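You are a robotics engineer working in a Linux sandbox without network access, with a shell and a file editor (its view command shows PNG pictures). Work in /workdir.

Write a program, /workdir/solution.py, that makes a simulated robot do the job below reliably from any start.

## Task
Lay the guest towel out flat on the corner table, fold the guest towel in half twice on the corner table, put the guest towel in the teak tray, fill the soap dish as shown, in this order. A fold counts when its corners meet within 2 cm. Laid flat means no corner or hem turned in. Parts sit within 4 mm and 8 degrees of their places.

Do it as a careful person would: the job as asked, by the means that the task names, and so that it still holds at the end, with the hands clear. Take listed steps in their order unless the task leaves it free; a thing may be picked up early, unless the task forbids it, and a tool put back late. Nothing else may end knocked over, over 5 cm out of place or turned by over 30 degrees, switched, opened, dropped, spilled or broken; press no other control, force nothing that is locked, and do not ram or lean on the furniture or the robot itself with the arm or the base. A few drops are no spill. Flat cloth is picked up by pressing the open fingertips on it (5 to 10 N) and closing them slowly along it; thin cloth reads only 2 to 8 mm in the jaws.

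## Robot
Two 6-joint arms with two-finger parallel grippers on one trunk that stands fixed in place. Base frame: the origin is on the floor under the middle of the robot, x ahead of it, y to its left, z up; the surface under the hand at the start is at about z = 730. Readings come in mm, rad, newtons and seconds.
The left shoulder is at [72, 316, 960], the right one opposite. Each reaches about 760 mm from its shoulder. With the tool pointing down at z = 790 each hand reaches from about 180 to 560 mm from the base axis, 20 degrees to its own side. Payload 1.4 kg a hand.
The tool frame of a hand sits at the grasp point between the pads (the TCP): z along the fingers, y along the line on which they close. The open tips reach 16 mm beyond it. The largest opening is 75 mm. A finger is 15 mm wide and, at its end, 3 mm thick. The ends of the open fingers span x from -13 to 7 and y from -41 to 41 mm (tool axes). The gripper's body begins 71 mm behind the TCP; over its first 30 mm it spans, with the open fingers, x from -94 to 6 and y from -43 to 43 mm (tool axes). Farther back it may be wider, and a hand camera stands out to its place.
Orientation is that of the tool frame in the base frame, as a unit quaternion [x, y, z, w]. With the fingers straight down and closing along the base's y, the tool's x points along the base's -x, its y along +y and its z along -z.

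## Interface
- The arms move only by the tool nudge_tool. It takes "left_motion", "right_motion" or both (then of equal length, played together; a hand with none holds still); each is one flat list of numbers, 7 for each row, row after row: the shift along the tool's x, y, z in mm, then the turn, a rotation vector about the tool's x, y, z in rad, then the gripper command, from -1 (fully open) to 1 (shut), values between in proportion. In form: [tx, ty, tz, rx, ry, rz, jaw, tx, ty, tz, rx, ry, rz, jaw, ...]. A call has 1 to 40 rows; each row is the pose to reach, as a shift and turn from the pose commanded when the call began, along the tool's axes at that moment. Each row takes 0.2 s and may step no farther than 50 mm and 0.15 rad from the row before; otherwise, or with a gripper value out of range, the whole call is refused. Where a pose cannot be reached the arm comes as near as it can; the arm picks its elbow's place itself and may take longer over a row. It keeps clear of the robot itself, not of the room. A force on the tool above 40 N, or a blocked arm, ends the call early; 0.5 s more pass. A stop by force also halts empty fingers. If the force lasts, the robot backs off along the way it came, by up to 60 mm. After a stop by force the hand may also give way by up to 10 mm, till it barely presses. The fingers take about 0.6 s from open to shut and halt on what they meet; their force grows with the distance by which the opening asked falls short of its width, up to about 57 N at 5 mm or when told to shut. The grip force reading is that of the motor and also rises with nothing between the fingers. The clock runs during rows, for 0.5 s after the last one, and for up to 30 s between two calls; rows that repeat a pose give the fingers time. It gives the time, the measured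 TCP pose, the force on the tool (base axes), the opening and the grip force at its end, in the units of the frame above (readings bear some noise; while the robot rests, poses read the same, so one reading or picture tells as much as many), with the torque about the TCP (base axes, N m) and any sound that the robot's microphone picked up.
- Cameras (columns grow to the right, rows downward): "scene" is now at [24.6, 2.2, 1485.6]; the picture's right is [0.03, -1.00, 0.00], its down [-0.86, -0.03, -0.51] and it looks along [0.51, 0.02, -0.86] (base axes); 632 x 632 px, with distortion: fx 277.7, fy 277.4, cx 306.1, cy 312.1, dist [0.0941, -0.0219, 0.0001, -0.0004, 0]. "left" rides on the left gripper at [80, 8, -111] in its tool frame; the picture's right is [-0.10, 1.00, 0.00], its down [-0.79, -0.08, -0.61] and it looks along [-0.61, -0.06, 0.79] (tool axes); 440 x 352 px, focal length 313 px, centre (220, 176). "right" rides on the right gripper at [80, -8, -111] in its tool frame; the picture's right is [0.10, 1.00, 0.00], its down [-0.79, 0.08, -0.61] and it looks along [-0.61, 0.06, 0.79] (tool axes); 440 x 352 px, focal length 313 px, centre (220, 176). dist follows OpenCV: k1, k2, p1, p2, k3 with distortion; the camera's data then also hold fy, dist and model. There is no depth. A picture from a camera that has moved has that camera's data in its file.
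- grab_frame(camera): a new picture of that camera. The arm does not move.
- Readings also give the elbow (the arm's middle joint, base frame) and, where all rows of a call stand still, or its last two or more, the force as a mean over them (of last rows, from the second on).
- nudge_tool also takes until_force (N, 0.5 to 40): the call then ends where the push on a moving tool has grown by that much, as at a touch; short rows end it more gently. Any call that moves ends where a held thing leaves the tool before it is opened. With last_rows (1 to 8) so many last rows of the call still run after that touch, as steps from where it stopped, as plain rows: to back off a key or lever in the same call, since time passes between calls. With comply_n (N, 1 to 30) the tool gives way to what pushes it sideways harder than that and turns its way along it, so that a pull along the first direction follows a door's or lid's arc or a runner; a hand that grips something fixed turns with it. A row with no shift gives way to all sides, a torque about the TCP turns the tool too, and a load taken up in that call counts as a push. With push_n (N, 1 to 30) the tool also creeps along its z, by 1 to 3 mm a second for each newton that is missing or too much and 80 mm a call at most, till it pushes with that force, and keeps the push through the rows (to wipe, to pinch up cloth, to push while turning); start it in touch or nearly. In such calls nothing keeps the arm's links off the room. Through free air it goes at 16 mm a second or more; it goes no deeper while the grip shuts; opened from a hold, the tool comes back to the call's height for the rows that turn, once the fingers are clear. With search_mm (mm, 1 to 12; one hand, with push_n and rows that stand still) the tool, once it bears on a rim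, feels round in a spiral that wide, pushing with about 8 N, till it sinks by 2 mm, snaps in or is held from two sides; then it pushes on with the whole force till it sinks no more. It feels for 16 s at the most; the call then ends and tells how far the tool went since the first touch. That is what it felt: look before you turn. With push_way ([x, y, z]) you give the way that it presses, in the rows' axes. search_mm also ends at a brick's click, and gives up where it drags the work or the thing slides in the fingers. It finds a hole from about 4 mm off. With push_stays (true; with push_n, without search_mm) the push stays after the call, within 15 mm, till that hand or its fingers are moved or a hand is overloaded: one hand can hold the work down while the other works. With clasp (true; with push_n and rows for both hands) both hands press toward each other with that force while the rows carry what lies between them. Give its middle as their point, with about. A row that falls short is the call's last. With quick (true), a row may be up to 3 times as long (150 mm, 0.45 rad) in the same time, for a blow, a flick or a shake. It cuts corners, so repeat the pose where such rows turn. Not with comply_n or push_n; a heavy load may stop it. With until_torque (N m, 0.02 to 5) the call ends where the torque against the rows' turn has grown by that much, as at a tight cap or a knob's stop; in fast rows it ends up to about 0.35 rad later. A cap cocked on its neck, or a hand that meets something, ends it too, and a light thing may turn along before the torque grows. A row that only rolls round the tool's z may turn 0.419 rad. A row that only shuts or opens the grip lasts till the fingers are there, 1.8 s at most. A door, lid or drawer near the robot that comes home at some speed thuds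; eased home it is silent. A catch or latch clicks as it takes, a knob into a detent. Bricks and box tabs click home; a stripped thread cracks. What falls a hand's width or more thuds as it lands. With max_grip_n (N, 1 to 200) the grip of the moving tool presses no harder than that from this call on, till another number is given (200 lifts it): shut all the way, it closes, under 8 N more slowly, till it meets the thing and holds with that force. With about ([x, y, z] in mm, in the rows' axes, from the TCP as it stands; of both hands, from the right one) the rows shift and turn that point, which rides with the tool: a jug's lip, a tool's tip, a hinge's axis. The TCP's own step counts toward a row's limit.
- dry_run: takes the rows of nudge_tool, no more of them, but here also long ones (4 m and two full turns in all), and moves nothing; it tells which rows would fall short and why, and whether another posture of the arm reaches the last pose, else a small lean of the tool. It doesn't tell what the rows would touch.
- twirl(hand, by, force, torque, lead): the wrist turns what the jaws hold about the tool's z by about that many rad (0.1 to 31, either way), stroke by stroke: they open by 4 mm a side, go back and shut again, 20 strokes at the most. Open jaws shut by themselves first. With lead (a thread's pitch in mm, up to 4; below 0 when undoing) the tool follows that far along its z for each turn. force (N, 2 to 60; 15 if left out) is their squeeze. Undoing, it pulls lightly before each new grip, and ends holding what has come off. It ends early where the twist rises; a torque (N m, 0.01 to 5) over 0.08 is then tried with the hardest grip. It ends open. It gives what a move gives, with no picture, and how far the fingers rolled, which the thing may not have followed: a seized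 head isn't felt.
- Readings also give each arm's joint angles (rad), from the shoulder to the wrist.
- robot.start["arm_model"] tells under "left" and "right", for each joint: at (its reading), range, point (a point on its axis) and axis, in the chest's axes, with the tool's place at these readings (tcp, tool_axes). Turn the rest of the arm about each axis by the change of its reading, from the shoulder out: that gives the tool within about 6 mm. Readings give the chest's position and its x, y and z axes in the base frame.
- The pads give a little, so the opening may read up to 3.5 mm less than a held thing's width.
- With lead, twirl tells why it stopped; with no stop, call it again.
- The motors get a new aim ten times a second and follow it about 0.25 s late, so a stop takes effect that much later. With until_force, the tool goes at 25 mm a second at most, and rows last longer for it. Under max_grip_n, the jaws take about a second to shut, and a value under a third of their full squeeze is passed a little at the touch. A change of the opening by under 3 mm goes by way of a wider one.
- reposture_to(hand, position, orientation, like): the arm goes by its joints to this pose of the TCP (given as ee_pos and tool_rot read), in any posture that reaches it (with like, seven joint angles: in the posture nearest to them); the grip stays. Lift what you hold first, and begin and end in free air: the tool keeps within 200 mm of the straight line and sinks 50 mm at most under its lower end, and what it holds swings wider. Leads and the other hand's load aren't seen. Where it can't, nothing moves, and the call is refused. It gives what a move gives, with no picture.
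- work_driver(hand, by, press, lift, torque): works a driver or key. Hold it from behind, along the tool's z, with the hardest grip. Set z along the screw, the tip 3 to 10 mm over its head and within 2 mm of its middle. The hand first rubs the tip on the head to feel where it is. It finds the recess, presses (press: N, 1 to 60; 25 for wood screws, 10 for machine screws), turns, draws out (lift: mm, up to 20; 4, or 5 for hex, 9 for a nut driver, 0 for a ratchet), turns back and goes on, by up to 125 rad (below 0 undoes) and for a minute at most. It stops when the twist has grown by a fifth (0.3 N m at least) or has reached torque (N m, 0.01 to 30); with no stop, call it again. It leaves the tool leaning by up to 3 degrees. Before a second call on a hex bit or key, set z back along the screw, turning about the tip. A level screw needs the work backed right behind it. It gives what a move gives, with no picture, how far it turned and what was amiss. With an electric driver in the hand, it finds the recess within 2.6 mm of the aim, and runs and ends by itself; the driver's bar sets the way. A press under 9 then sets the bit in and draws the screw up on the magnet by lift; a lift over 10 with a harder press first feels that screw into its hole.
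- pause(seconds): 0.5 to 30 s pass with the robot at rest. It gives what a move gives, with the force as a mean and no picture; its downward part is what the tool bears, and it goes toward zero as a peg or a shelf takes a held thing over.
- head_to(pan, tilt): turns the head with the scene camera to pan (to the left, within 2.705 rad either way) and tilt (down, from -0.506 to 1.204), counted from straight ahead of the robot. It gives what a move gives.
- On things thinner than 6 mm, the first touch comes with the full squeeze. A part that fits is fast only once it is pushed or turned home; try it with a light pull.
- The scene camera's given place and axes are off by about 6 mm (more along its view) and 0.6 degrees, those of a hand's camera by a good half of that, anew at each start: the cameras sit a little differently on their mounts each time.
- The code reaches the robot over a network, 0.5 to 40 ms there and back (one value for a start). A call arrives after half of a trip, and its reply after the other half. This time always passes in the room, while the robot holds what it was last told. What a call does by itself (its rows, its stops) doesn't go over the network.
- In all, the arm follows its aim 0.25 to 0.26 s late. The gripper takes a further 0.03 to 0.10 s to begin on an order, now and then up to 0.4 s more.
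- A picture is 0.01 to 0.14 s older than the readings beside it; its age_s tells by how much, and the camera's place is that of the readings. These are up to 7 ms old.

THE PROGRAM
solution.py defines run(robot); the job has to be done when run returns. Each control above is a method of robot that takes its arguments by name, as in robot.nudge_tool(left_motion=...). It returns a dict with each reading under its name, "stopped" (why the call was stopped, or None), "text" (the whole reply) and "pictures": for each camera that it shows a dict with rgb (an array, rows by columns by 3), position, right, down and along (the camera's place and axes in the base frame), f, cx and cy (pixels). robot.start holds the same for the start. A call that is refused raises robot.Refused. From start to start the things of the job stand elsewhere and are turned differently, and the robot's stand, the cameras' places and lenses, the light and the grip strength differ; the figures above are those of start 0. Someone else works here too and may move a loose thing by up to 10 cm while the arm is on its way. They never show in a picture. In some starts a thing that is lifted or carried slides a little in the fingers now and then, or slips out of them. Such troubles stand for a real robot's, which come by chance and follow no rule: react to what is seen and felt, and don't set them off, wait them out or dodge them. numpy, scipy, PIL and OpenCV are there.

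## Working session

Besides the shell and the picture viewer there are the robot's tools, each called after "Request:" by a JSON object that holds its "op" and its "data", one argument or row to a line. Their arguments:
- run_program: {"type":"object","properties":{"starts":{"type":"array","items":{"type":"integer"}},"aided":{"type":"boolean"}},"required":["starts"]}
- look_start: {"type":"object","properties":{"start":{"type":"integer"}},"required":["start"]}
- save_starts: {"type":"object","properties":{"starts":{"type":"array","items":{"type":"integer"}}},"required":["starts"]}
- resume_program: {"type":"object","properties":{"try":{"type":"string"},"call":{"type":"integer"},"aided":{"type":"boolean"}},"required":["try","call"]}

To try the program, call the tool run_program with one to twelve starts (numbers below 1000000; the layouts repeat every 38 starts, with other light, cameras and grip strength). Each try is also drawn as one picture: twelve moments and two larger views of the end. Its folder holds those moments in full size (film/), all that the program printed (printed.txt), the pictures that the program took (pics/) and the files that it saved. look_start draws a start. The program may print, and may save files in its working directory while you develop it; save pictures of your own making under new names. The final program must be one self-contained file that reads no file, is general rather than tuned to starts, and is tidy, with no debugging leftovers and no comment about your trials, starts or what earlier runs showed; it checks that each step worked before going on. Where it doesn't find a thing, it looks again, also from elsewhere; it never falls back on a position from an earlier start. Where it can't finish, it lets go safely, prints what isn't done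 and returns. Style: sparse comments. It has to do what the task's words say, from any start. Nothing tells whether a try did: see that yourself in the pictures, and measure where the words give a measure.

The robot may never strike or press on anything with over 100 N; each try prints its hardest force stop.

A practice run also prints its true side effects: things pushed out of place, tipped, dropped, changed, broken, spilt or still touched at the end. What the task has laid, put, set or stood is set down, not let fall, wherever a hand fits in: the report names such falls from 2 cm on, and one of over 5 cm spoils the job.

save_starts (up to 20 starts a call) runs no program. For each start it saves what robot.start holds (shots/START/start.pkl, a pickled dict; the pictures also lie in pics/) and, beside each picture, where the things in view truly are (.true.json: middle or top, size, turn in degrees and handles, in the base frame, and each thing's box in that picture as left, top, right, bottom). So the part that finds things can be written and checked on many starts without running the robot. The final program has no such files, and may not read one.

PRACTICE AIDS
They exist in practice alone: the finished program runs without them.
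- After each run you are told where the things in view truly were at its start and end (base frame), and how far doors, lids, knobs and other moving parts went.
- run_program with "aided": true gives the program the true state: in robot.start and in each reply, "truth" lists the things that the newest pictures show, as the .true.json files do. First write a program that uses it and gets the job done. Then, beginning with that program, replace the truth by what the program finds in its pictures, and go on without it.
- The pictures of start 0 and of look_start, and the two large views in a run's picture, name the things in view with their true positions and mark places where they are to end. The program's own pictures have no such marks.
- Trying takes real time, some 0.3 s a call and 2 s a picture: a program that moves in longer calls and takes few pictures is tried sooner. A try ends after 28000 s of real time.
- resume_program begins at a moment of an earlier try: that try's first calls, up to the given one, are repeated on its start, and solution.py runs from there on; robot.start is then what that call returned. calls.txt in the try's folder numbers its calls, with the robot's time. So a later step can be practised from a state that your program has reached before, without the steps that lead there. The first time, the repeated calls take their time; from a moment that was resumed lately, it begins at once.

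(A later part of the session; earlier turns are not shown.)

```bash
cd /workdir && cat src/g_towel.py
```

```text
# ---------------------------------------------------------------- handling the towel

SIGNS = {"left": 1, "right": -1}
OTHER = {"left": "right", "right": "left"}
PINCH_OPENING, CLOSED = 52.0, 4.0
TOUCH_Z = CLOTH_Z + TIP
PRESS = 17.0
PRESS_Z = TOUCH_Z - PRESS
NEAR = -TOWEL_WIDTH / 2
DIAGONAL_SPAN = 490.0


def pinch_point(corner, heading, margin=6, opening=PINCH_OPENING):
    """Where to set the hand so that both fingertips stand just inside a corner."""
    inward = way(corner.out + np.pi + np.array([1, -1]) * (np.pi - corner.spread) / 2)
    depths = margin + opening / 2 * np.abs(inward @ across(way(heading))) + 8 * np.abs(inward @ way(heading))
    return corner.tip + np.linalg.solve(inward, depths)


def tips_at(xy, stance, above=0):
    """The pose with the fingertips that far above a place on the cloth."""
    return np.append(at_height(xy, CLOTH_Z + above) - TIP * frame(stance)[:, 2], stance[3:6])


def tips_of(pose):
    return pose[:3] + TIP * frame(pose)[:, 2]


class Towel:
    """Lays the towel out on the site, a Rect whose first axis points away from the robot."""

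    def __init__(self, bench, site):
        self.bench, self.arms, self.site = bench, bench.arms, site
        self.turns, self.skews = dict.fromkeys(SIDES, 0.0), dict.fromkeys(SIDES, 0.0)
        self.view = self.border = self.starter = None

    def look(self):
        self.view = self.bench.look()
        self.border = towel_outline(self.view, self.bench.table)

    def corners(self):
        self.look()
        corners = find_corners(self.view, self.border)
        if not corners:
            raise Trouble("the towel shows no corner")
        return corners

    def corner_stance(self, side, corner, twist=0.0):
        turns = np.arange(-12, 12) * np.pi / 12
        costs = 0.5 * np.abs(wrap(turns - twist, np.pi)) + 0.1 * np.abs(turns)
        return self.arms.stance(side, at_height(corner.tip - 30 * way(corner.out), PRESS_Z), corner.out + turns, costs)

    def outline(self):
        """Looks at the towel, and gives the Rect round it and the widest gap between the two."""
        self.arms.park()
        self.look()
        box = bounding_rect(self.border, self.site.yaw)
        dent = norm(box.outline(20)[:, None] - self.border).min(1).max()
        note('outline', box.centre, np.degrees(box.yaw), box.size, 'dent', dent)  #D
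        return box, dent

    def corner_of(self, box, row, side):
        out = box.yaw + np.arctan2(SIGNS[side], row)
        return fit_corner(self.view, Corner(self.border[np.argmax(self.border @ way(out))], out), 15)

    def press(self, poses, tolerance=4):
        """Sets the fingertips down on the cloth, and gives the points that they met."""
        arms = self.arms
        hover = {side: shifted(pose, z=16) for side, pose in poses.items()}
        arms.move({side: shifted(pose, arms.aim[side][:2] - arms.pose(side)[:2]) for side, pose in hover.items()}, speed=15, rest=1)
        arms.settle(hover, tolerance, 2)
        spots = {side: tips_of(arms.pose(side))[:2] for side in poses}
        arms.move({side: shifted(arms.deeper(side, 9 * arms.give(side)), z=pose[2] - arms.aim[side][2])
                   for side, pose in poses.items()}, speed=15, rest=1)
        for _ in range(3):
            lacks = {side: 9 - arms.reading[side + "_ft_force"][2] for side in poses}
            deeper = {side: arms.deeper(side, min(lack * arms.give(side), 12)) for side, lack in lacks.items() if lack > 2}
            if deeper:
                arms.move(deeper, speed=6)
        return {side: at_height(spot, tips_of(arms.pose(side))[2]) for side, spot in spots.items()}

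    def gather(self, sides):
        """Closes the pressed fingertips along the cloth and lifts the pleats; lets all go again unless all hold."""
        arms = self.arms
        down = {side: np.append(arms.deeper(side, -3 * arms.give(side)), arms.aim[side][6]) for side in sides}
        arms.move({side: np.append(down[side][:6], SHUT) for side in sides}, speed=12, rest=1)
        arms.move({side: shifted(arms.aim[side], z=arms.pose(side)[2] + 28 - arms.aim[side][2]) for side in sides}, speed=20)
        if not all(map(self.holds, sides)):
            note('EMPTY'); print('empty')  #D
            arms.move({side: [pose[:6], pose, shifted(pose, z=60)] for side, pose in down.items()}, speed=12)

    def pinch(self, side, corner):
        """Pinches a corner, aiming by the hand camera, and at another angle if the fingers stay empty."""
        outward = self.site.yaw + SIGNS[side] * np.pi / 2
        for twist in (0, np.pi / 4, -np.pi / 4):
            stance, _ = self.corner_stance(side, corner, twist)
            self.arms.travel({side: np.append(tips_at(pinch_point(corner, stance[3]), stance, 28), PINCH_OPENING)})
            seen = sure_corner(self.bench.look(side), corner, 30)
            note('pinch', side, corner.tip, 'seen', seen.tip - corner.tip, 'fit %.2f' % seen.fit, np.degrees([seen.out, seen.spread, *stance[3:]]))  #D
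            self.turns[side] = outward + wrap(seen.out - outward) - stance[3]
            self.skews[side] = (seen.tip - corner.tip) @ self.site.axes[0]
            self.press({side: tips_at(pinch_point(seen, stance[3]), stance)})
            self.gather([side])
            if self.holds(side):
                return
        raise Trouble("the fingers do not get hold of the towel")

    def holds(self, side):
        return self.arms.aim[side][6] == SHUT and self.arms.gap(side) > 1

    def check_hold(self, sides):
        if not all(map(self.holds, sides)):
            raise Trouble("the towel is not in the fingers")

    def holding(self, side, local, height, out):
        """The pose over a place on the site in which the held corner points out (counted towards its own side)."""
        xy = self.site.world(np.add(local, (self.skews[side], 0)))
        ahead = bearing(side, xy)
        heading = self.site.yaw + SIGNS[side] * out - self.turns[side]
        return make_pose(xy, TOUCH_Z + height, np.clip(heading, ahead - 1.8, ahead + 1.8))

    def carry(self, stops, span, out, **options):
        """Moves both hands abreast through (depth on the site, height) stops."""
        self.arms.move({side: [self.holding(side, (depth, SIGNS[side] * span / 2), height, out) for depth, height in stops]
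                        for side in SIDES}, **{"speed": 25, **options})
        self.check_hold(SIDES)

    def span(self):
        return norm(self.arms.pose("left")[:3] - self.arms.pose("right")[:3])

    def stretch(self, depth, height, out):
        """Lifts the hands and parts them until the cloth holds them back; gives the span that it allows."""
        for span in np.arange(self.span() - 40, 600, 25):
            self.carry([(depth, height)], span, out)
            note('stretch', span, self.span())  #D
            if span - self.span() > 11:
                break
        return 1.5 * self.span() - 0.5 * span

    def release(self, strokes):
        """Undoes the pinches: the fingertips spread the cloth as they open, and stroke it out."""
        arms = self.arms
        down = {side: arms.deeper(side, 7 + 3 * arms.give(side)) for side in strokes}
        arms.move({side: [down[side], np.append(shifted(down[side], stroke / 2, 2), PINCH_OPENING), shifted(down[side], stroke, 4)]
                   for side, stroke in strokes.items()}, speed=10, rest=1)
        arms.move({side: shifted(arms.pose(side), z=30) for side in strokes}, speed=20)

    def draw_tail(self, side):
        """Lets the towel hang from one hand, then trails it so that its lowest corner lies free."""
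        sign = SIGNS[side]
        # The tail has to stay within reach of the left hand.
        shift = np.clip(-self.site.centre[1] - 130, 0, 100) * (side == "right")
        top = self.site.world((-40, shift - sign * 130))
        ahead = bearing(side, top)
        start = self.arms.aim[side]
        hanging = make_pose(top, 1330, ahead, 1.5 * way(ahead))
        rising = make_pose((start[:2] + top) / 2, 1080, (start[3] + ahead) / 2, 0.6 * way(ahead))
        self.arms.move({side: [rising, hanging]}, speed=30, rest=3)
        self.check_hold([side])
        peek('hang')  #D
        self.arms.move({side: [self.holding(side, (-40, shift + sign * aside), height, np.pi / 2)
                               for aside, height in ((70, 460), (250, 360), (290, 230))]}, speed=25)
        self.check_hold([side])

    def free_hand(self, side):
        arms = self.arms
        arms.move({side: shifted(arms.aim[side], -35 * SIGNS[side] * self.site.axes[1], TOUCH_Z + 8 - arms.aim[side][2])})
        self.release({side: np.zeros(2)})
        arms.park([side])

    def lay_diagonal(self):
        """Works from any heap to a hold on two opposite corners, and lays the towel down folded between them."""
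        self.arms.park()
        options = [(self.corner_stance(side, corner), side, corner) for corner in self.corners()[:4] for side in SIDES]
        _, first, corner = min(options, key=lambda o: 0.05 * o[0][1] - o[2].quality + 0.2 * (o[1] == self.starter)
                               - 0.03 * SIGNS[o[1]] * np.sin(o[2].out - self.site.yaw))
        self.starter = first
        self.pinch(first, corner)
        for _ in range(3):
            self.draw_tail(first)
            second = OTHER[first]
            self.pinch(second, max(self.corners(), key=lambda c: SIGNS[second] * self.site.local(c.tip)[1] + 60 * c.quality))
            span = self.stretch(NEAR + 260, 280, np.pi / 2)
            peek('diag')  #D
            stops = [(285, 233), (187, 187), (99, 121), (51, 55), (30, 30)]
            self.carry([(NEAR + depth, height) for depth, height in stops], span - 10, np.pi / 2)
            if span > DIAGONAL_SPAN:
                return
            # The first hand held a fold, but what hung lowest is sure to be a corner.
            print('swap')  #D
            self.free_hand(first)
            first = second
        raise Trouble("the towel does not come open")

    def take_long_edge(self):
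        """Changes one hand over to the corner of the upper layer; the stripe tells on which side that lies."""
        side = "right" if stripe_slant(self.bench.look(), self.site) > 0 else "left"
        self.free_hand(side)
        expected = self.site.world((NEAR + 240, SIGNS[side] * 130))
        self.pinch(side, min(self.corners(), key=lambda c: norm(c.tip - expected) - 100 * c.quality))
        note('slant', side, stripe_slant(self.view, self.site))  #D

    def lay(self):
        """Lays the towel down by its long edge, after sweeping its hem over the table to make it trail."""
        span = self.stretch(NEAR + 150, 320, np.pi / 4)
        back = NEAR - np.clip(self.site.world((NEAR, 0))[0] - PLATE_FRONT - 28, 10, 70)
        overhangs = self.bench.table.distance(self.site.world((back, 0))) > 28
        run_up = [(back, 320), (back, 220 if overhangs else 280), (NEAR + 100, 210)]
        sweep = run_up + [(NEAR + 220, 175), (NEAR + 290, 195), (NEAR + 310, 320)]
        self.carry(2 * sweep, span - 12, np.pi / 4, speed=35)
        self.carry(run_up + [(NEAR + 185, 135), (NEAR + 240, 60), (NEAR + 275, 2)], span - 3, np.pi / 4)
        peek('laid')  #D
        self.release({side: np.array([16, SIGNS[side] * 20]) @ self.site.axes for side in SIDES})

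    def smooth(self, box, row):
        """Strokes the far (row 1) or near (row -1) corners outward."""
        arms, site, spots, pulls, stances = self.arms, self.site, {}, {}, {}
        border = site.local(self.border)
        tips = {side: border[np.argmax(border @ [row, SIGNS[side]])] for side in SIDES}
        hem = max(site.local(box.centre)[0] - box.size[0] / 2, NEAR)
        goal = hem + TOWEL_WIDTH + 10 if row > 0 else hem - 8
        for side, tip in tips.items():
            outward = np.array([[row], [SIGNS[side]]]) * site.axes
            lack = TOWEL_LENGTH / 2 - abs(box.local(site.world(tip))[1])
            spots[side] = site.world(tip) - [15, 28] @ outward
            pulls[side] = np.clip([row * (goal - tip[0]) - 3, 17 + lack], [0, 20], [80, 50]) @ outward
            stances[side], _ = arms.stance(side, at_height(spots[side] + pulls[side], PRESS_Z),
                                           angle_of(outward.sum(0)) + np.arange(-6, 6) * np.pi / 6, cant=0.6)
        arms.travel({side: np.append(tips_at(spots[side], stances[side], 32), PINCH_OPENING) for side in SIDES})
        shifts = {side: outline_shift(self.bench.look(side), self.border, spots[side]) for side in SIDES}
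        note('smooth', row, pulls, shifts)  #D
        arms.grip(SIDES, CLOSED)
        self.press({side: tips_at(spots[side] + shifts[side], stances[side], 5) for side in SIDES})
        arms.move({side: shifted(arms.aim[side], pulls[side]) for side in SIDES}, speed=10, rest=1)
        arms.move({side: shifted(arms.aim[side], z=60) for side in SIDES}, speed=15)

    def flaws(self, box):
        """For each corner how far it is from lying flat; up to one will do."""
        tips = {(row, side): self.corner_of(box, row, side).tip for row in (1, -1) for side in SIDES}
        rim = box.outline(20)
        dents, flaws = norm(rim[:, None] - self.border).min(1), {}
        for (row, side), tip in tips.items():
            width, length = norm(tip - tips[-row, side]), norm(tip - tips[row, OTHER[side]])
            dent = dents[(box.local(rim) * [row, SIGNS[side]] >= 0).all(1)].max()
            own = max(dent / 24, norm(self.border - tip).min() / 13)
            flaws[row, side] = max((TOWEL_WIDTH - width) / 16, (TOWEL_LENGTH - length) / 13, own), own
        note('flaws', np.array(list(flaws.values())).ravel())  #D
        return flaws

    def flatten(self, strokes=0):
        """Smooths the towel if it lies open on its site, and tells whether it then lies flat."""
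        row = -1
        for left in reversed(range(strokes + 1)):
            box, dent = self.outline()
            if np.abs(self.site.size - box.size).max() > 70 or dent > 100 or norm(box.centre - self.site.centre) > 100:
                break
            flaws = self.flaws(box)
            if max(flaws.values())[0] < 1:
                return True
            if left:
                row = max(flaws, key=lambda corner: flaws[corner][1] - 0.5 * (corner[0] == row))[0]
                self.smooth(box, row)
        return False

    def make_room(self):
        """Slides the tray and lifts the loose parts off the site."""
        bench = self.bench
        bench.refresh()
        bench.reserved = [self.site, self.outline()[0]]
        if self.site.gap(bench.find("tray")) < CLEARANCE:
            slide_tray(bench, tray_berth(bench, self.site))
        for name in SEATS:
            if name in bench.things and self.site.gap(bench.things[name]) < CLEARANCE:
                part = Part(bench, name)
                persist(part.set_aside, part.put_down, 3)

    def lay_flat(self):
        if not self.flatten():
            self.make_room()
            self.lay_diagonal()
            self.take_long_edge()
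            self.lay()
            if not self.flatten(6):
                raise Trouble("the towel does not lie flat")

    def put_down(self):
        """Lays what the hands hold of the towel on the site and lets go."""
        arms, sides = self.arms, list(filter(self.holds, SIDES))
        arms.park([side for side in SIDES if side not in sides])
        if len(sides) == 1:
            self.draw_tail(*sides)
        if sides:
            arms.move({side: [self.holding(side, (-30, SIGNS[side] * 220 / len(sides)), height, np.pi / 2) for height in (200, 20)]
                       for side in sides}, speed=25)
        arms.grip(SIDES, OPEN)
```

```bash
cd /workdir && cat src/c_motion.py src/h_fold.py src/i_main.py
```

```text
# ---------------------------------------------------------------- arms

# Balls round an arm, as (link, x, y, z, radius); the links are hand, wrist and forearm.
FINGER_BALLS = [(0, -3, y, 0, 14) for y in (-28, 28)] + [(0, -12, y, -45, 25) for y in (-42, 42)]
LOOSE_BALLS = np.array(FINGER_BALLS + [
    (0, -15, -42, -88, 28), (0, -15, 42, -88, 28), (0, -72, -18, -90, 28), (0, -72, 18, -90, 28), (0, -44, 0, -125, 32),
    (0, -104, -35, -83, 12), (0, -104, 35, -83, 12), (0, -44, 0, -166, 34), (0, 82, 0, -113, 22),
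    (1, 66, 0, -8, 42), (1, 0, 0, -74, 52), (2, 0, 0, -84, 42)])
TIGHT_BALLS = np.array([
    (0, 95, 0, -128, 8), (0, 80, 0, -110, 18), (0, 14, 50, -68, 8), (0, 14, -50, -68, 8), (0, -65, -31, -135, 8), (0, -66, 32, -124, 5),
    (0, -107, 35, -81, 5), (0, -100, -35, -87, 3), (0, -5, -22, 0, 20), (0, -5, 22, 0, 20), (1, 54, 0, 0, 29),
    (1, 0, 0, 4, 31), (1, 85, -16, 17, 10), (1, 66, 0, -26, 31), (1, 81, 15, 6, 17), (1, 84, -21, -5, 11),
    (1, 3, 0, -63, 48), (2, 11, 0, -61, 35), (2, 0, 0, -100, 42), *[(2, 0, 0, z, 48) for z in (-135, -170, -205, -240)]])
UPPER_ARM, FOREARM, WRIST = 264.0, 252.24, 74.0
LEANS = np.array(sorted(product(*[np.arange(-1.2, 1.21, 0.05)] * 2), key=norm))


def frame(pose):
    pose = np.asarray(pose, float)
    return rot(at_height(-across(pose[..., 4:6]), 0.0)) @ rot_z(pose[..., 3]) @ DOWN


def bearing(side, point):
    return angle_of(np.asarray(point, float)[..., :2] - BASES[side])


def make_pose(xy, z, heading, lean=(0, 0)):
    return np.array([xy[0], xy[1], z, heading, lean[0], lean[1]], float)


def shifted(pose, xy=(0, 0), z=0):
    return pose[:6] + make_pose(xy, z, 0)


def pose_of(side, position, axes):
    lean = unit(axes[:2, 2]) * np.arccos(np.clip(-axes[2, 2], -1, 1))
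    level = frame(make_pose((0, 0), 0, 0, lean)).T @ axes
    out = bearing(side, position)
    return make_pose(position, position[2], out + wrap(-angle_of(level[:, 0]) - out), lean)


def arm_chain(side, poses, balls):
    """For each pose the slack to the joint limits (in about mm), and the centres of the balls."""
    axes = frame(poses)
    fingers = axes[:, :, 2]
    palm = poses[:, :3] - 166.3 * fingers - 44 * axes[:, :, 0]
    out = at_height(way(bearing(side, palm)), 0.0)
    aside = np.cross(UP, out)
    swing = np.arcsin(np.clip((fingers * aside).sum(1), -1, 1))[:, None]
    pitch = np.arctan2(-fingers[:, 2], (fingers * out).sum(1))[:, None]
    link = np.cos(pitch) * out - np.sin(pitch) * UP
    level = np.cos(swing) * aside - np.sin(swing) * link
    roll = np.arccos(np.clip((axes[:, :, 1] * level).sum(1), -1, 1))
    shoulder, wrist = at_height(BASES[side], 960.0) + 20 * out, palm - WRIST * link
    span = norm(wrist - shoulder)
    bend = np.arccos(np.clip((span ** 2 - UPPER_ARM ** 2 - FOREARM ** 2) / (2 * UPPER_ARM * FOREARM), -1, 1))
    tip = np.arctan2(((wrist - shoulder) * out).sum(1), (wrist - shoulder)[:, 2])
    tip -= np.arctan2(FOREARM * np.sin(bend), UPPER_ARM + FOREARM * np.cos(bend))
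    flex = pitch[:, 0] - tip - bend + 1.3306
    joints = np.min([2.74 - bend, 1.49 - np.abs(flex), 1.3 - np.abs(swing[:, 0]), 2.01 - roll, tip + 1.0], 0)
    elbow = shoulder + UPPER_ARM * (np.sin(tip)[:, None] * out + np.cos(tip)[:, None] * UP)
    links = [axes] + [np.stack([np.cross(along, aside), aside, along], 2) for along in (link, unit(wrist - elbow))]
    origins, links = np.stack([poses[:, :3], palm, wrist], 1)[:, balls[:, 0]], np.stack(links, 1)[:, balls[:, 0]]
    return np.minimum(509 - span, 100 * joints), origins + (links * balls[:, None, 1:4]).sum(-1)


def arm_gaps(left, right):
    """The gaps between the arms, given by the centres of their balls."""
    radii = np.float32(TIGHT_BALLS[:, 4])
    squares = sum((left[..., :, None, axis] - right[..., None, :, axis]) ** 2 for axis in range(3))
    return (np.sqrt(squares) - (radii[:, None] + radii)).min((-1, -2))


class Arms:
    """Moves the hands through poses in the base frame, clear of the known obstacles."""

    def __init__(self, robot):
        self.robot, self.reading = robot, robot.start
        self.obstacles = [(Rect((PLATE_FRONT - 130, 0), 0, (260, 2 * PLATE_SIDE)), 0, PLATE_Z)]
        self.swing = {"left": 0.6, "right": 0.0}
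        self.tilt = {side: np.zeros(2) for side in SIDES}
        self.aim = {side: np.append(self.pose(side), OPEN) for side in SIDES}
        self.adrift = set(SIDES)

    def pose(self, side):
        axes = Rotation.from_quat(self.reading[side + "_tool_rot"]).as_matrix()
        pose = pose_of(side, self.reading[side + "_ee_pos"], axes)
        return 2 * pose - self.as_read(side, pose)

    def as_read(self, side, poses):
        """The poses less the tilt (outward, sideways) that the hand has beyond its readings."""
        poses = np.array(poses, float)
        out = way(bearing(side, poses))
        poses[..., 4:6] -= out * self.tilt[side][0] + across(out) * self.tilt[side][1]
        return poses

    def add_tilt(self, side, tilt):
        told = self.as_read(side, self.aim[side])
        self.tilt[side] += tilt
        self.aim[side] += told - self.as_read(side, self.aim[side])

    def gap(self, side):
        return self.reading[side + "_finger_gap"]

    def give(self, side):
        """How far the hand yields upward for each newton."""
        return (norm(self.aim[side][:2] - BASES[side]) / 350) ** 2

    def deeper(self, side, depth):
        """The aim, shifted so that the yielding arm presses straight down."""
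        return shifted(self.aim[side], -0.45 * depth * way(bearing(side, self.aim[side])), -depth)

    def slack(self, side, poses):
        """How far each pose stays from joint limits and obstacles; negative if it will not do."""
        slack, centres = arm_chain(side, np.atleast_2d(self.as_read(side, poses)), LOOSE_BALLS)
        radii = LOOSE_BALLS[:, 4]
        above = (centres[..., 2] - radii)[:, len(FINGER_BALLS):].min(1) - TABLE_Z
        slack = np.minimum(slack, above - 12)
        for rect, low, high in self.obstacles:
            local = at_height(rect.local(centres[..., :2]), centres[..., 2] - (low + high) / 2)
            gaps = box_distance(local, np.append(rect.size, high - low) / 2) - radii
            slack = np.minimum(slack, gaps.min(1) - 8)
        return slack

    def balls(self, side, poses):
        return np.float32(arm_chain(side, np.atleast_2d(self.as_read(side, poses)), TIGHT_BALLS)[1])

    def eased(self, side, pose):
        """The pose with as little extra lean as makes it possible."""
        for leans in (LEANS[:1], LEANS[:150], LEANS):
            trials = np.tile(pose, (len(leans), 1))
            trials[:, 4:6] += leans
            slack = np.minimum(self.slack(side, trials), 0)
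            if slack.max() == 0:
                break
        return trials[slack.argmax()]

    def stance(self, side, point, headings, costs=0, cant=0.1, lean=(0, 0)):
        """The best pose at a point for one of the headings, within cant of that lean sideways, and its cost."""
        headings = np.atleast_1d(headings)
        out = bearing(side, point)
        index, ahead, aside = product(range(len(headings)), np.arange(-0.6, 0.66, 0.04), np.linspace(-cant, cant, 9)).T
        index = index.astype(int)
        heading = out + wrap(headings[index] - out)
        lean = lean + way(heading) * ahead[:, None] + across(way(heading)) * aside[:, None]
        poses = np.column_stack([np.tile(point, (len(index), 1)), heading, lean])
        cost = np.broadcast_to(costs, headings.shape)[index] + np.abs(ahead) + 0.4 * np.abs(aside) / max(cant, 0.1)
        cost += 0.03 * np.abs(heading - out) + np.where(self.slack(side, poses) < 3, np.inf, 0)
        return poses[cost.argmin()], cost.min()

    def move(self, ways, speed=40, rest=0, **options):
        """Takes each hand through its poses, in step; a seventh number in a pose is the jaws' opening."""
        paths = {side: [self.aim[side]] for side in ways}
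        for goals in zip(*[np.atleast_2d(poses) if isinstance(poses, np.ndarray) else poses for poses in ways.values()]):
            legs = [(paths[side][-1], self.eased(side, np.append(goal, paths[side][-1][6])[:7]))
                    for side, goal in zip(ways, goals)]
            count = max(self._rows_for(start, end, speed) for start, end in legs)
            for side, (start, end) in zip(ways, legs):
                paths[side] += [self.eased(side, pose) for pose in np.linspace(start, end, count + 1)[1:]]
        gaps = arm_gaps(*[self.balls(side, paths.get(side, self.aim[side])) for side in SIDES])
        if gaps.min() < 30: note('gap', gaps.min())  #D
        paths = np.stack([paths[side] for side in ways], 1)
        rows = []
        for start, end, gap in zip(paths, paths[1:], np.minimum(gaps[:-1], gaps[1:])):
            # Each arm lags its aim, so hands that are close together have to go slowly.
            stride = np.clip(0.4 * (gap - 8), 4, 49)
            count = max(self._rows_for(*leg, stride, 0.148) for leg in zip(start, end))
            rows += list(np.linspace(start, end, count + 1)[1:])
        rows += rows[-1:] * rest
        return all(self._send(list(ways), np.array(rows[k:k + 40]), options) for k in range(0, len(rows), 40))

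    @staticmethod
    def _rows_for(start, end, speed, turn=0.12):
        step = end - start
        return int(np.ceil(max(norm(step[:3]) / speed, abs(step[6]) / speed, 1,
                               8 * norm(rot_vector(frame(start + step / 8) @ frame(start).T)) / turn,
                               8 * norm(rot_vector(frame(end - step / 8) @ frame(end).T)) / turn)))

    def _send(self, sides, rows, options):
        motions = {}
        for side, path in zip(sides, rows.transpose(1, 0, 2)):
            axes, path = frame(self.as_read(side, self.aim[side])), self.as_read(side, path)
            steps = [(path[:, :3] - self.aim[side][:3]) @ axes, rot_vector(axes.T @ frame(path)),
                     np.clip(1 - 2 * path[:, 6:] / OPEN, -1, 1)]
            motions[side + "_motion"] = np.hstack(steps).ravel().tolist()
        self.reading = self.robot.nudge_tool(**motions, **options)
        done = not self.reading["stopped"] and "short" not in self.reading["text"]
        for side, goal in zip(sides, rows[-1]):
            self.aim[side] = goal if done else np.append(self.pose(side), goal[6])
        if not done:
            self.adrift.update(sides)
        # Cloth that settles in the jaws ends a call just as a lost thing does.
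        slip = re.search(r"row (\d+).*left the tool", self.reading["stopped"] or "")
        if slip:
            return self.move(dict(zip(sides, rows[int(slip[1]) - 1:].transpose(1, 0, 2))), 45, **options)
        return done

    def grip(self, sides, opening, speed=25, **options):
        return self.move({side: np.append(self.aim[side][:6], opening) for side in sides}, speed, **options)

    def travel(self, goals, speed=45, safe=TABLE_Z + 100):
        """Lifts the hands, swings them round their bases and lowers them to their goals."""
        ways = {}
        for side, goal in goals.items():
            ends = np.array([self.aim[side], np.append(goal, self.aim[side][6])[:7]])
            ends[:, 2] = np.maximum(ends[:, 2], safe)
            poses = np.linspace(*ends, 4)
            radii, angles = np.linspace(*norm(ends[:, :2] - BASES[side]), 4), np.linspace(*bearing(side, ends), 4)
            poses[:, :2] = BASES[side] + radii[:, None] * way(angles)
            ways[side] = list(poses) + [goal]
        return self.move(ways, speed)

    def settle(self, goals, tolerance=1.0, rounds=3):
        """Corrects the aim until the hands are read at their goals."""
        for _ in range(rounds):
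            misses = {side: goal[:6] - self.pose(side) for side, goal in goals.items()}
            if max(max(norm(miss[:3]), 60 * norm(miss[3:])) for miss in misses.values()) < tolerance:
                break
            limit = np.repeat([15, 0.08], 3)
            self.move({side: self.aim[side][:6] + np.clip(miss, -limit, limit) for side, miss in misses.items()})

    def park(self, sides=SIDES):
        """Takes the hands out of the scene camera's view of the table."""
        goals = {}
        for side in sides:
            out = self.swing[side]
            goal = make_pose(BASES[side] + 330 * way(out), 1210, out, 1.5 * way(out))
            if norm(goal - self.aim[side][:6]) > 1:
                goals[side] = goal
        if goals:
            self.travel(goals)
        for side in self.adrift & set(goals):
            turn = Rotation.from_matrix(frame(self.as_read(side, goals[side]))).as_quat()
            self.reading = self.robot.reposture_to(hand=side, position=goals[side][:3].tolist(), orientation=turn.tolist())
            self.aim[side] = np.append(goals[side], self.aim[side][6])
            self.adrift.remove(side)


# ---------------------------------------------------------------- folding

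PLEAT = 25.0
END_GRIP = 43.0
TRAY_FLOOR = 6.0
# The least and greatest size of the towel after none, one and two folds.
FOLDED_SIZES = [((280, 480), (330, 530)), ((135, 480), (175, 522)), ((135, 222), (182, 268))]


class Folder(Towel):
    """Folds the flat towel and carries it to the tray."""

    def __init__(self, bench, site):
        super().__init__(bench, site)
        self.stage, self.sense = 0, 1

    def finish(self):
        """Goes on from the stage that the towel has reached."""
        steps = (self.lay_flat, self.fold_lengthwise, self.fold_across, self.put_in_tray)
        for step in steps[self.stage:]:
            step()
            self.stage += 1

    def folded(self, folds, leeway=0):
        """The Rect round the towel, if it has the shape that so many folds give."""
        box, dent = self.outline()
        size = np.sort(box.size)
        if max(dent - 25 - 4 * folds, *np.abs(size - np.clip(size, *FOLDED_SIZES[folds]))) > leeway:
            self.stage = 0
            raise Trouble("the towel is out of shape")
        return box

    def take_edge(self, edge):
        """Pinches both corners of an edge; gives for each hand its stance, its spot on the edge and its offset."""
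        arms, spots, stances, offsets = self.arms, {}, {}, {}
        corners = {side: fit_corner(self.view, corner_at(edge, -SIGNS[side]), 24) for side in SIDES}
        insets = {side: np.array([-PLEAT - 6, 21 * SIGNS[side]]) @ edge.axes for side in SIDES}
        for side in SIDES:
            point = at_height(corners[side].tip + insets[side], PRESS_Z)
            stances[side], _ = arms.stance(side, point, edge.yaw + np.array([1, -1]) * np.pi / 2, cant=0)
        arms.travel({side: np.append(tips_at(corners[side].tip + insets[side], stances[side], 32), PINCH_OPENING) for side in SIDES})
        views = {side: self.bench.look(side) for side in SIDES}
        seen = {side: sure_corner(views[side], corners[side]) for side in SIDES}
        for side, met in self.press({side: tips_at(seen[side].tip + insets[side], stances[side]) for side in SIDES}, 2).items():
            tip = fit_corner(views[side], seen[side], 12, met[2]).tip
            spots[side] = np.array([-PLEAT, (met[:2] - tip) @ edge.axes[1]])
            offsets[side] = at_height(tip - corners[side].tip, met[2] - CLOTH_Z)
        note('spots', spots, offsets)  #D
        self.gather(SIDES)
        self.check_hold(SIDES)

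        def poses(hem, height, tips=None):
            tips = tips or {side: corner_at(hem, -SIGNS[side]).tip for side in SIDES}
            return {side: tips_at(tips[side] + spots[side] @ hem.axes + offsets[side][:2],
                                  stances[side] + make_pose((0, 0), 0, hem.yaw - edge.yaw), height + offsets[side][2]) for side in SIDES}

        return poses

    def follow(self, stops, **options):
        self.arms.move({side: [stop[side] for stop in stops] for side in stops[0]}, **{"speed": 20, **options})
        self.check_hold(stops[0])

    def fold_lengthwise(self):
        """Lifts the near edge, trails the far half out under it, and sets the corners on the lower ones."""
        arms, box = self.arms, self.folded(0)
        keep('flat', w=self)  #D
        edge = edge_of(Rect(box.centre, box.yaw, (TOWEL_WIDTH, TOWEL_LENGTH)), -1)
        poses = self.take_edge(edge)
        self.follow([poses(edge.moved(ahead), height) for ahead, height in ((-35, 85), (-25, 195), (30, 265))], speed=25, rest=3)
        self.follow([poses(edge.moved(ahead), height) for ahead, height in ((-60, 210), (-145, 140), (-158, 95))], rest=1)
        view = self.bench.look()
        hem = fit_hem(view, edge, CLOTH_Z)
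        lower = {side: sure_corner(view, corner_at(hem, -SIGNS[side]), 9).tip for side in SIDES}
        note('hem', edge.local(hem.centre), np.degrees(hem.yaw - edge.yaw), lower)  #D
        # The second fold starts from the left end if the right hand reaches that.
        self.sense = -1 if arms.slack("right", make_pose(lower["left"] - 60 * hem.axes[0], PRESS_Z, box.yaw))[0] > 5 else 1

        # The upper layer stays a little short, since it comes to lie inside the second fold.
        short = {side: np.array([9.5 - 3.5 * self.sense * SIGNS[side], 7 * self.sense]) for side in SIDES}

        def over(inside, height):
            return poses(hem, height, {side: lower[side] - (short[side] + [inside, 0]) @ hem.axes for side in SIDES})

        self.follow([over(95, 95), over(50, 75), over(11, 52), over(0, 34)], rest=1)
        arms.settle(over(0, 34), 2, 2)
        # Coming down backward keeps the corners from rolling under.
        arms.move({side: shifted(arms.aim[side], -5 * hem.axes[0], -24) for side in SIDES}, speed=9, rest=1)
        peek('down', ('scene',))  #D
        self.release(dict.fromkeys(SIDES, np.zeros(2)))

    def near_corner(self, view, end, layers):
        flank = -np.sign(end.axes[1] @ self.site.axes[0])
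        return fit_corner(view, corner_at(end, flank), 21, stack_z(layers), 50)

    def take_end(self, end, layers):
        """Turns one end up against a fingertip that stands on the table, so that all layers are held; gives the pose."""
        arms, corner = self.arms, self.near_corner(self.view, end, layers)
        ahead = unit(end.centre - corner.tip) @ end.axes[1] * end.axes[1]
        opening, step = 42 + 2 * layers, 5 * layers - 4
        inset = END_GRIP * ahead + (12 - opening / 2) * end.axes[0]
        stance, _ = arms.stance("right", at_height(corner.tip + inset, TOUCH_Z), angle_of(ahead), cant=0, lean=-step / opening * end.axes[0])
        arms.travel({"right": np.append(tips_at(corner.tip + inset + (32 - END_GRIP) * ahead, stance, 25 + LAYER * layers), opening)})
        seen = sure_corner(self.bench.look("right"), corner, z=stack_z(layers))
        note('end', seen.tip - corner.tip, seen.fit)  #D
        pose = tips_at(seen.tip + inset, stance, step / 2)
        arms.move({"right": shifted(pose, z=30)})
        met = self.press({"right": pose}, 1.5)["right"]
        peek('press', ['right'])  #D
        self.gather(["right"])
        peek('held', ['right'])  #D
        self.check_hold(["right"])
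        return tips_at(met[:2], stance, met[2] - CLOTH_Z)

    def fold_across(self):
        """Turns one end of the strip over on to the other."""
        pp('fold1')  #D
        arms, box, sense = self.arms, self.folded(1), self.sense
        keep('strip', w=self)  #D
        strip = Rect(box.centre, box.yaw + np.pi / 2, box.size[::-1])
        start, end = self.take_end(edge_of(strip, -sense), 2), edge_of(strip, sense)

        def over(back, height, lean, nearer=0):
            stance = make_pose((0, 0), 0, start[3] + wrap(end.yaw - strip.yaw, np.pi), -lean * end.axes[0])
            return {"right": tips_at(end.world((-14 - back, sense * (end.size[1] / 2 - END_GRIP + nearer))), stance, height)}

        # The hand has to lean back as it lets go; the strip is drawn to where it can.
        room = np.clip(215 + strip.gap(self.bench.find("tray")), 0, 300) * (sense > 0)
        drag, lean = next(((drag, lean) for lean in np.arange(0.7, 0, -0.05) for drag in np.linspace(0, room, 30)
                           if arms.slack("right", over(drag + 10, 22, lean)["right"])[0] > 0), (room, 0))
        note('drag', sense, drag, lean)  #D
        self.follow([{"right": shifted(start, ahead * end.axes[0], height)} for ahead, height in ((60, 90), (75 - drag, 135))], rest=1)
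        expected = end.moved(-drag)  #D
        if drag:
            self.view = self.bench.look()
            end = fit_hem(self.view, end.moved(20 - drag), stack_z(2))
        corner = self.near_corner(self.view, end, 2)
        note('end', expected.local(end.centre), np.degrees(end.yaw - expected.yaw), corner.tip)  #D
        self.follow([over(235, 155, 0.5 * lean), over(125, 105, 0.85 * lean), over(65, 60, lean, 12)], rest=1)
        seen = sure_corner(self.bench.look("right"), corner, 42, stack_z(2), 45)
        note('target', seen.tip - corner.tip, seen.fit)  #D
        end.centre += seen.tip - corner_at(end, sense).tip
        self.follow([over(160, 130, 0.7 * lean, -15), over(75, 90, lean, -25), over(25, 50, lean, -3), over(0, 22, lean)], speed=14, rest=1)
        arms.settle(over(0, 22, lean), 2, 2)
        peek('down', ['right']); note('K', *(tw() if _G['aided'] else []))  #D
        arms.move({"right": np.append(shifted(arms.aim["right"], z=13), 48)}, speed=12, rest=2)
        arms.move({"right": [shifted(arms.aim["right"], ahead * end.axes[0], rise) for ahead, rise in ((45, 15), (60, 70))]}, speed=15)

    def put_in_tray(self):
        """Lifts the folded towel by the end with the corners and trails it into the tray."""
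        pp('fold2')  #D
        arms, box = self.arms, self.folded(2)
        keep('q', w=self)  #D
        self.bench.refresh()
        tray = self.bench.sight_tray(self.site.yaw + self.sense * np.pi / 3)
        end = edge_of(Rect(box.centre, box.yaw + np.pi / 2, box.size[::-1]), self.sense)
        start = self.take_end(end, 4)
        inward = tray.axes[0]

        def over(back, aside, height, lean):
            xy = tray.world((back - 90, -self.sense * aside))
            heading = min(tray.yaw + self.sense * np.pi / 2, bearing("right", xy) + 1.9)
            return {"right": tips_at(xy, make_pose(xy, 0, heading, lean * inward), TRAY_FLOOR + height)}

        lifted = [{"right": make_pose(start[:2] - back * end.axes[0], start[2] + height, start[3], -lean * end.axes[0])}
                  for back, height, lean in ((50, 90, 0.5), (130, 280, 0.7))]
        self.follow(lifted + [over(225, -5, 270, 0.7)], rest=3)
        # The last stretch runs sideways, which draws out the flap that droops beside the fingers.
        self.follow([over(195, -5, 215, 0.7), over(110, -5, 180, 0.7), over(40, -5, 120, 0.6), over(10, 20, 80, 0.5),
                     over(0, 52, 40, 0.4), over(0, 40, 16, 0.4)], speed=13, rest=1)
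        peek('down', ['right'])  #D
        arms.move({"right": np.append(shifted(arms.aim["right"], -20 * inward, 4), 48)}, speed=12, rest=1)
        peek('open', ['right'])  #D
        arms.move({"right": shifted(arms.aim["right"], -15 * inward, 50)}, speed=15)
        pp('tray')  #D
        if norm(self.folded(2, 15).centre - self.bench.find("tray").centre) > 65:
            self.stage = 0
            raise Trouble("the towel does not lie in the tray")

# ---------------------------------------------------------------- the job

TOWEL_TRIES = 8
TOWEL_TRIES = 2  #D


def run(robot):
    steps = ["lay the towel flat", "fold it once", "fold it again", "put it in the tray", "put the tray back", "fill the soap dish"]
    bench, towel, done = Bench(robot), None, 0
    try:
        bench.survey()
        bench.calibrate("left", "dish")
        bench.calibrate("right", "tray")
        towel = Folder(bench, choose_site(bench))
        persist(towel.finish, towel.put_down, TOWEL_TRIES)
        keep('tray', w=towel)  #D
        if _G['aided']: return  #D
        if bench.tray_home:
            bench.refresh()
            slide_tray(bench, bench.tray_home)
        done += 1
        fill_dish(bench)
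    except (Trouble, robot.Refused) as trouble:
        print(f"Stopped, as {trouble}. Not done: {', '.join(steps[done + (towel.stage if towel else 0):])}.")
        bench.arms.grip(SIDES, OPEN)
    bench.arms.park()
```

```bash
cd /workdir && cat dev/tail.py; ls runs/091_start24 runs/091_start31; cat runs/091_start24/printed.txt | head -30; grep -n "pinch\|EMPTY" runs/091_start24/log.txt runs/091_start31/log.txt | cut -c1-220
```

```text
# ================================================================ development only
import pickle as _pk, time as _tm, traceback as _tb
np.set_printoptions(precision=1, suppress=True, linewidth=200)
_G = {'truth': {}, 'n': 0, 'calls': 0, 't': 0}
def _w(*a):
    with open('log.txt', 'a') as f: print(*[round(float(x), 2) if isinstance(x, (float, np.floating)) else x for x in a], file=f)
def note(*a): _w('#', *a)
def tw():
    t = _G['truth'].get('guest towel')
    return t and np.array(t['own_corners'])
def peek(name, cams=('scene',)):
    if not _G['aided']: return
    for c in cams: _G['robot'].grab_frame(camera=c, _name=name)
def keep(name, **state):
    for v in state.values(): pass
    _w('@ keep', name, 'call', _G['calls'])
    _pk.dump((_G['calls'], _freeze(state)), open('keep_%s%d.pkl' % (name, _G['calls']), 'wb'))
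def _freeze(o):
    if isinstance(o, _Proxy): return ('__robot',)
    if isinstance(o, View): return None
    if isinstance(o, dict): return {k: _freeze(v) for k, v in o.items()}
    if isinstance(o, (list, tuple)): return type(o)(_freeze(v) for v in o)
    if hasattr(o, '__dict__') and type(o).__name__ in globals(): return ('__obj', type(o).__name__, id(o), _freeze(o.__dict__))
    return o
def _thaw(o, seen):
    if isinstance(o, tuple) and len(o) and isinstance(o[0], str) and o[0] == '__robot': return _G['robot']
    if isinstance(o, tuple) and len(o) and isinstance(o[0], str) and o[0] == '__obj':
        if o[2] not in seen:
            seen[o[2]] = object.__new__(globals()[o[1]]); seen[o[2]].__dict__.update(_thaw(o[3], seen))
        return seen[o[2]]
    if isinstance(o, dict): return {k: _thaw(v, seen) for k, v in o.items()}
    if isinstance(o, (list, tuple)): return type(o)(_thaw(v, seen) for v in o)
    return o
def restore():
    S = [(n, _thaw(s, {})) for n, s in map(_pk.loads, KEPT)]
    _G['calls'], s = min(S, key=lambda o: abs([v for v in o[1].values() if hasattr(v, 'arms')][0].arms.reading['time_s'] - _G['robot'].start['time_s'])); return s
class _Proxy:
    def __init__(s, r): s._r = r; s.start = r.start; s.Refused = r.Refused; s._see(r.start)
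    def _see(s, r): _G['truth'].update({t['name']: t for t in r.get('truth') or []})
    def __getattr__(s, name):
        def call(_name='', **kw):
            t0 = _tm.time(); r = getattr(s._r, name)(**kw); s._see(r); _G['calls'] += 1
            if name == 'grab_frame':
                _G['n'] += 1; c = kw['camera']; fn = 'p%03d_%s%s' % (_G['n'], c[0], _name and '_' + _name)
                p = dict(r['pictures'][c]); p['rgb'] = cv2.imencode('.png', p['rgb'])[1]
                _pk.dump((p, r.get('truth'), _G.get('last')), open(fn + '.pkl', 'wb'))
                t = [t for t in r.get('truth') or [] if t['name'] == 'guest towel']
                _w('%d pic' % _G['calls'], fn, *([str(np.array(t[0]['own_corners']).astype(int).tolist()).replace(' ', ''), t[0]['lies_open'], t[0]['top_z']] if t and c == 'scene' else []))
            else:
                _G['last'] = {k: v for k, v in r.items() if k not in ('pictures', 'text', 'truth')}; _G['t'] = r['time_s']
                o = ['%d t%.0f' % (_G['calls'], r['time_s']), '' if name == 'nudge_tool' else name]
                for h in SIDES:
                    if h + '_motion' in kw or kw.get('hand') == h:
                        p = pose_of(h, r[h + '_ee_pos'], Rotation.from_quat(r[h + '_tool_rot']).as_matrix())
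                        o += [h[0], 'n%d' % (len(kw.get(h + '_motion', [])) // 7), p[:3], np.degrees(p[3:]).round().astype(int), 'F', np.round(r[h + '_ft_force']).astype(int), 'g', r[h + '_finger_gap']]
                odd = [l for l in r['text'].split('\n') if not l.startswith(('time_s', 'left_', 'right_', 'chest', 'head', 'left joints allow', 'right joints allow', 'hardest', 'stops so'))]
                _w(*o, *(['!!', r['stopped'], odd] if odd or r['stopped'] else []))
            return r
        return call
_main = globals().get('experiment') or run
def run(robot):
    _G['aided'] = 'truth' in robot.start; _G['robot'] = _Proxy(robot); t0 = _tm.time()
    try: _main(_G['robot'])
    except Exception:
        _w(_tb.format_exc()); print(_tb.format_exc().split("\n")[-2][-90:])
    print('calls', _G['calls'], 'sim', _G['t'], 'real', int(_tm.time() - t0))
def pairs(t=''):
    K = tw()
    if K is not None: note('PAIRS', t, '3-0', K[3]-K[0], '2-1', K[2]-K[1], '1-0', K[1]-K[0], 'max', int(norm(K[:,None]-K).max()))
def pp(t, look=1):
    if not _G['aided']: return
    if look: peek(t)
    K=tw(); print(t,*['%d%d%s'%(i,j,str((K[i]-K[j]).astype(int).tolist()).replace(' ','')) for i,j in ((1,0),(2,3),(3,0),(2,1)) if norm(K[i]-K[j])<130])
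NM={'drainer':'soap drainer','bar':'soap bar','lid':'dish lid','dish':'soap dish'}
def rel(n):
    if not _G['aided']: return ''
    a,d=_G['truth'][NM[n]],_G['truth']['soap dish']
    return '%d,%d z%d y%d t%d'%(a['centre'][0]-d['centre'][0],a['centre'][1]-d['centre'][1],a['foot_top_z'][0]-730,wrap(a['yaw']-d['yaw'],180),a['tilt'])
runs/091_start24:
calls.txt
film
film.png
log.txt
p001_s.pkl
p002_s.pkl
p003_l.pkl
p004_l.pkl
p005_l.pkl
p006_r.pkl
p007_r.pkl
p008_r.pkl
p009_s.pkl
p010_s.pkl
p011_s.pkl
p012_r.pkl
p013_r_rim.pkl
p014_s.pkl
p015_s.pkl
p016_r.pkl
p017_s_hang.pkl
p018_s.pkl
p019_l.pkl
p020_l.pkl
p021_l.pkl
p022_s_hang.pkl
p023_s.pkl
p024_s.pkl
p025_s.pkl
p026_s.pkl
p027_l.pkl
p028_s_hang.pkl
p029_s.pkl
p030_r.pkl
p031_s_diag.pkl
p032_s_hang.pkl
p033_s.pkl
p034_l.pkl
p035_s_diag.pkl
p036_s_hang.pkl
p037_s.pkl
p038_r.pkl
p039_s_diag.pkl
p040_s.pkl
p041_s.pkl
p042_r.pkl
p043_s_laid.pkl
p044_s.pkl
pics
printed.txt
solution.py

runs/091_start31:
calls.txt
film
film.png
log.txt
p001_s.pkl
p002_s.pkl
p003_l.pkl
p004_l.pkl
p005_l.pkl
p006_r.pkl
p007_r.pkl
p008_r.pkl
p009_s.pkl
p010_s.pkl
p011_s.pkl
p012_r.pkl
p013_r_rim.pkl
p014_s.pkl
p015_l.pkl
p016_l.pkl
p017_l.pkl
p018_s.pkl
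p019_s.pkl
p020_r.pkl
p021_s_hang.pkl
p022_s.pkl
p023_l.pkl
p024_s_diag.pkl
p025_s.pkl
p026_s.pkl
p027_l.pkl
p028_l.pkl
p029_l.pkl
p030_s_hang.pkl
p031_s.pkl
p032_s.pkl
p033_s.pkl
p034_s.pkl
p035_l.pkl
p036_s_hang.pkl
p037_s.pkl
p038_r.pkl
p039_s_diag.pkl
p040_s.pkl
p041_s.pkl
p042_l.pkl
p043_l.pkl
p044_l.pkl
p045_s_hang.pkl
pics
printed.txt
solution.py
empty
empty
empty
! fingers do not get hold 
swap
swap
! towel does not lie flat
Stopped, as the towel does not lie flat. Not done: lay the towel flat, fold it once, fold it again, put it in the tray, put the tray back, fill the soap dish.
calls 196 sim 407.3 real 1592
runs/091_start24/log.txt:47:# pinch right [ 416.1 -130.9] seen [-14.   17.5] fit 0.76 [-109.4   85.    70.6    0.     0. ]
runs/091_start24/log.txt:59:# pinch left [ 535.7 -127.3] seen [-9.8 12.8] fit 0.71 [  60.9   98.7 -119.4   11.9   32.8]
runs/091_start24/log.txt:67:# EMPTY
runs/091_start24/log.txt:71:# pinch left [ 535.7 -127.3] seen [-23.5  20.8] fit 0.65 [  65.9   98.7 -119.4   11.9   32.8]
runs/091_start24/log.txt:79:# EMPTY
runs/091_start24/log.txt:84:# pinch left [ 535.7 -127.3] seen [-32.5  19.2] fit 0.54 [  70.2   99.2 -119.4   11.9   32.8]
runs/091_start24/log.txt:93:# EMPTY
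runs/091_start24/log.txt:111:# pinch left [ 353.6 -174.6] seen [ 4.  15.2] fit 0.49 [159.8  97.6 -19.9  30.2 -10.9]
runs/091_start24/log.txt:124:# pinch right [345.2 -26.7] seen [-14.8  23.8] fit 0.87 [-155.3   85.7   30.1    0.     0. ]
runs/091_start24/log.txt:158:# pinch left [427.5 -55.8] seen [-3.  11.8] fit 0.69 [71.9 90.3 72.6 -2.1 -6.6]
runs/091_start24/log.txt:194:# pinch right [395.6 -79.3] seen [-4.8  8. ] fit 0.42 [-64.2 107.7 -58.5   0.   -0. ]
runs/091_start24/log.txt:229:# pinch right [ 472.8 -334.6] seen [-6.8  6. ] fit 0.59 [-66.4  90.4 -60.7   0.   -0. ]
runs/091_start31/log.txt:82:# pinch right [ 444.2 -498.3] seen [  3.2 -10.5] fit 0.41 [-92.5  97.6 -95.3  -0.   -0. ]
runs/091_start31/log.txt:93:# pinch left [ 316.8 -174.6] seen [ 5.  -3.5] fit 0.64 [66.8 79.1 44.7 -1.2 -5.3]
runs/091_start31/log.txt:130:# pinch left [ 479.5 -229.5] seen [-8. -7.] fit 0.74 [   9.6   99.4 -168.2   32.5   12.6]
runs/091_start31/log.txt:137:# EMPTY
runs/091_start31/log.txt:141:# pinch left [ 479.5 -229.5] seen [-4.8 -2.5] fit 0.94 [  12.5   92.6 -168.2   32.5   12.6]
runs/091_start31/log.txt:148:# EMPTY
runs/091_start31/log.txt:152:# pinch left [ 479.5 -229.5] seen [-5.2  1. ] fit 0.94 [  13.2   93.1 -168.2   32.5   12.6]
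runs/091_start31/log.txt:159:# EMPTY
runs/091_start31/log.txt:177:# pinch left [ 236.  -205.3] seen [-8.5 -2.2] fit 0.60 [110.9  69.7  44.8  -8.1  -8.1]
runs/091_start31/log.txt:189:# pinch right [ 400.6 -408.6] seen [ 4.8 -4. ] fit 0.52 [-54.1  66.2 -49.4   0.   -0. ]
runs/091_start31/log.txt:225:# pinch left [ 451.5 -230. ] seen [-4.2 -9.8] fit 0.88 [  13.4   97.4 -163.    31.2   15.5]
runs/091_start31/log.txt:232:# EMPTY
runs/091_start31/log.txt:236:# pinch left [ 451.5 -230. ] seen [-3. -9.] fit 0.90 [  12.7   96.2 -163.    31.2   15.5]
runs/091_start31/log.txt:244:# EMPTY
runs/091_start31/log.txt:248:# pinch left [ 451.5 -230. ] seen [-0.8 -5. ] fit 0.97 [  13.4   94.5 -163.    31.2   15.5]
runs/091_start31/log.txt:256:# EMPTY
```

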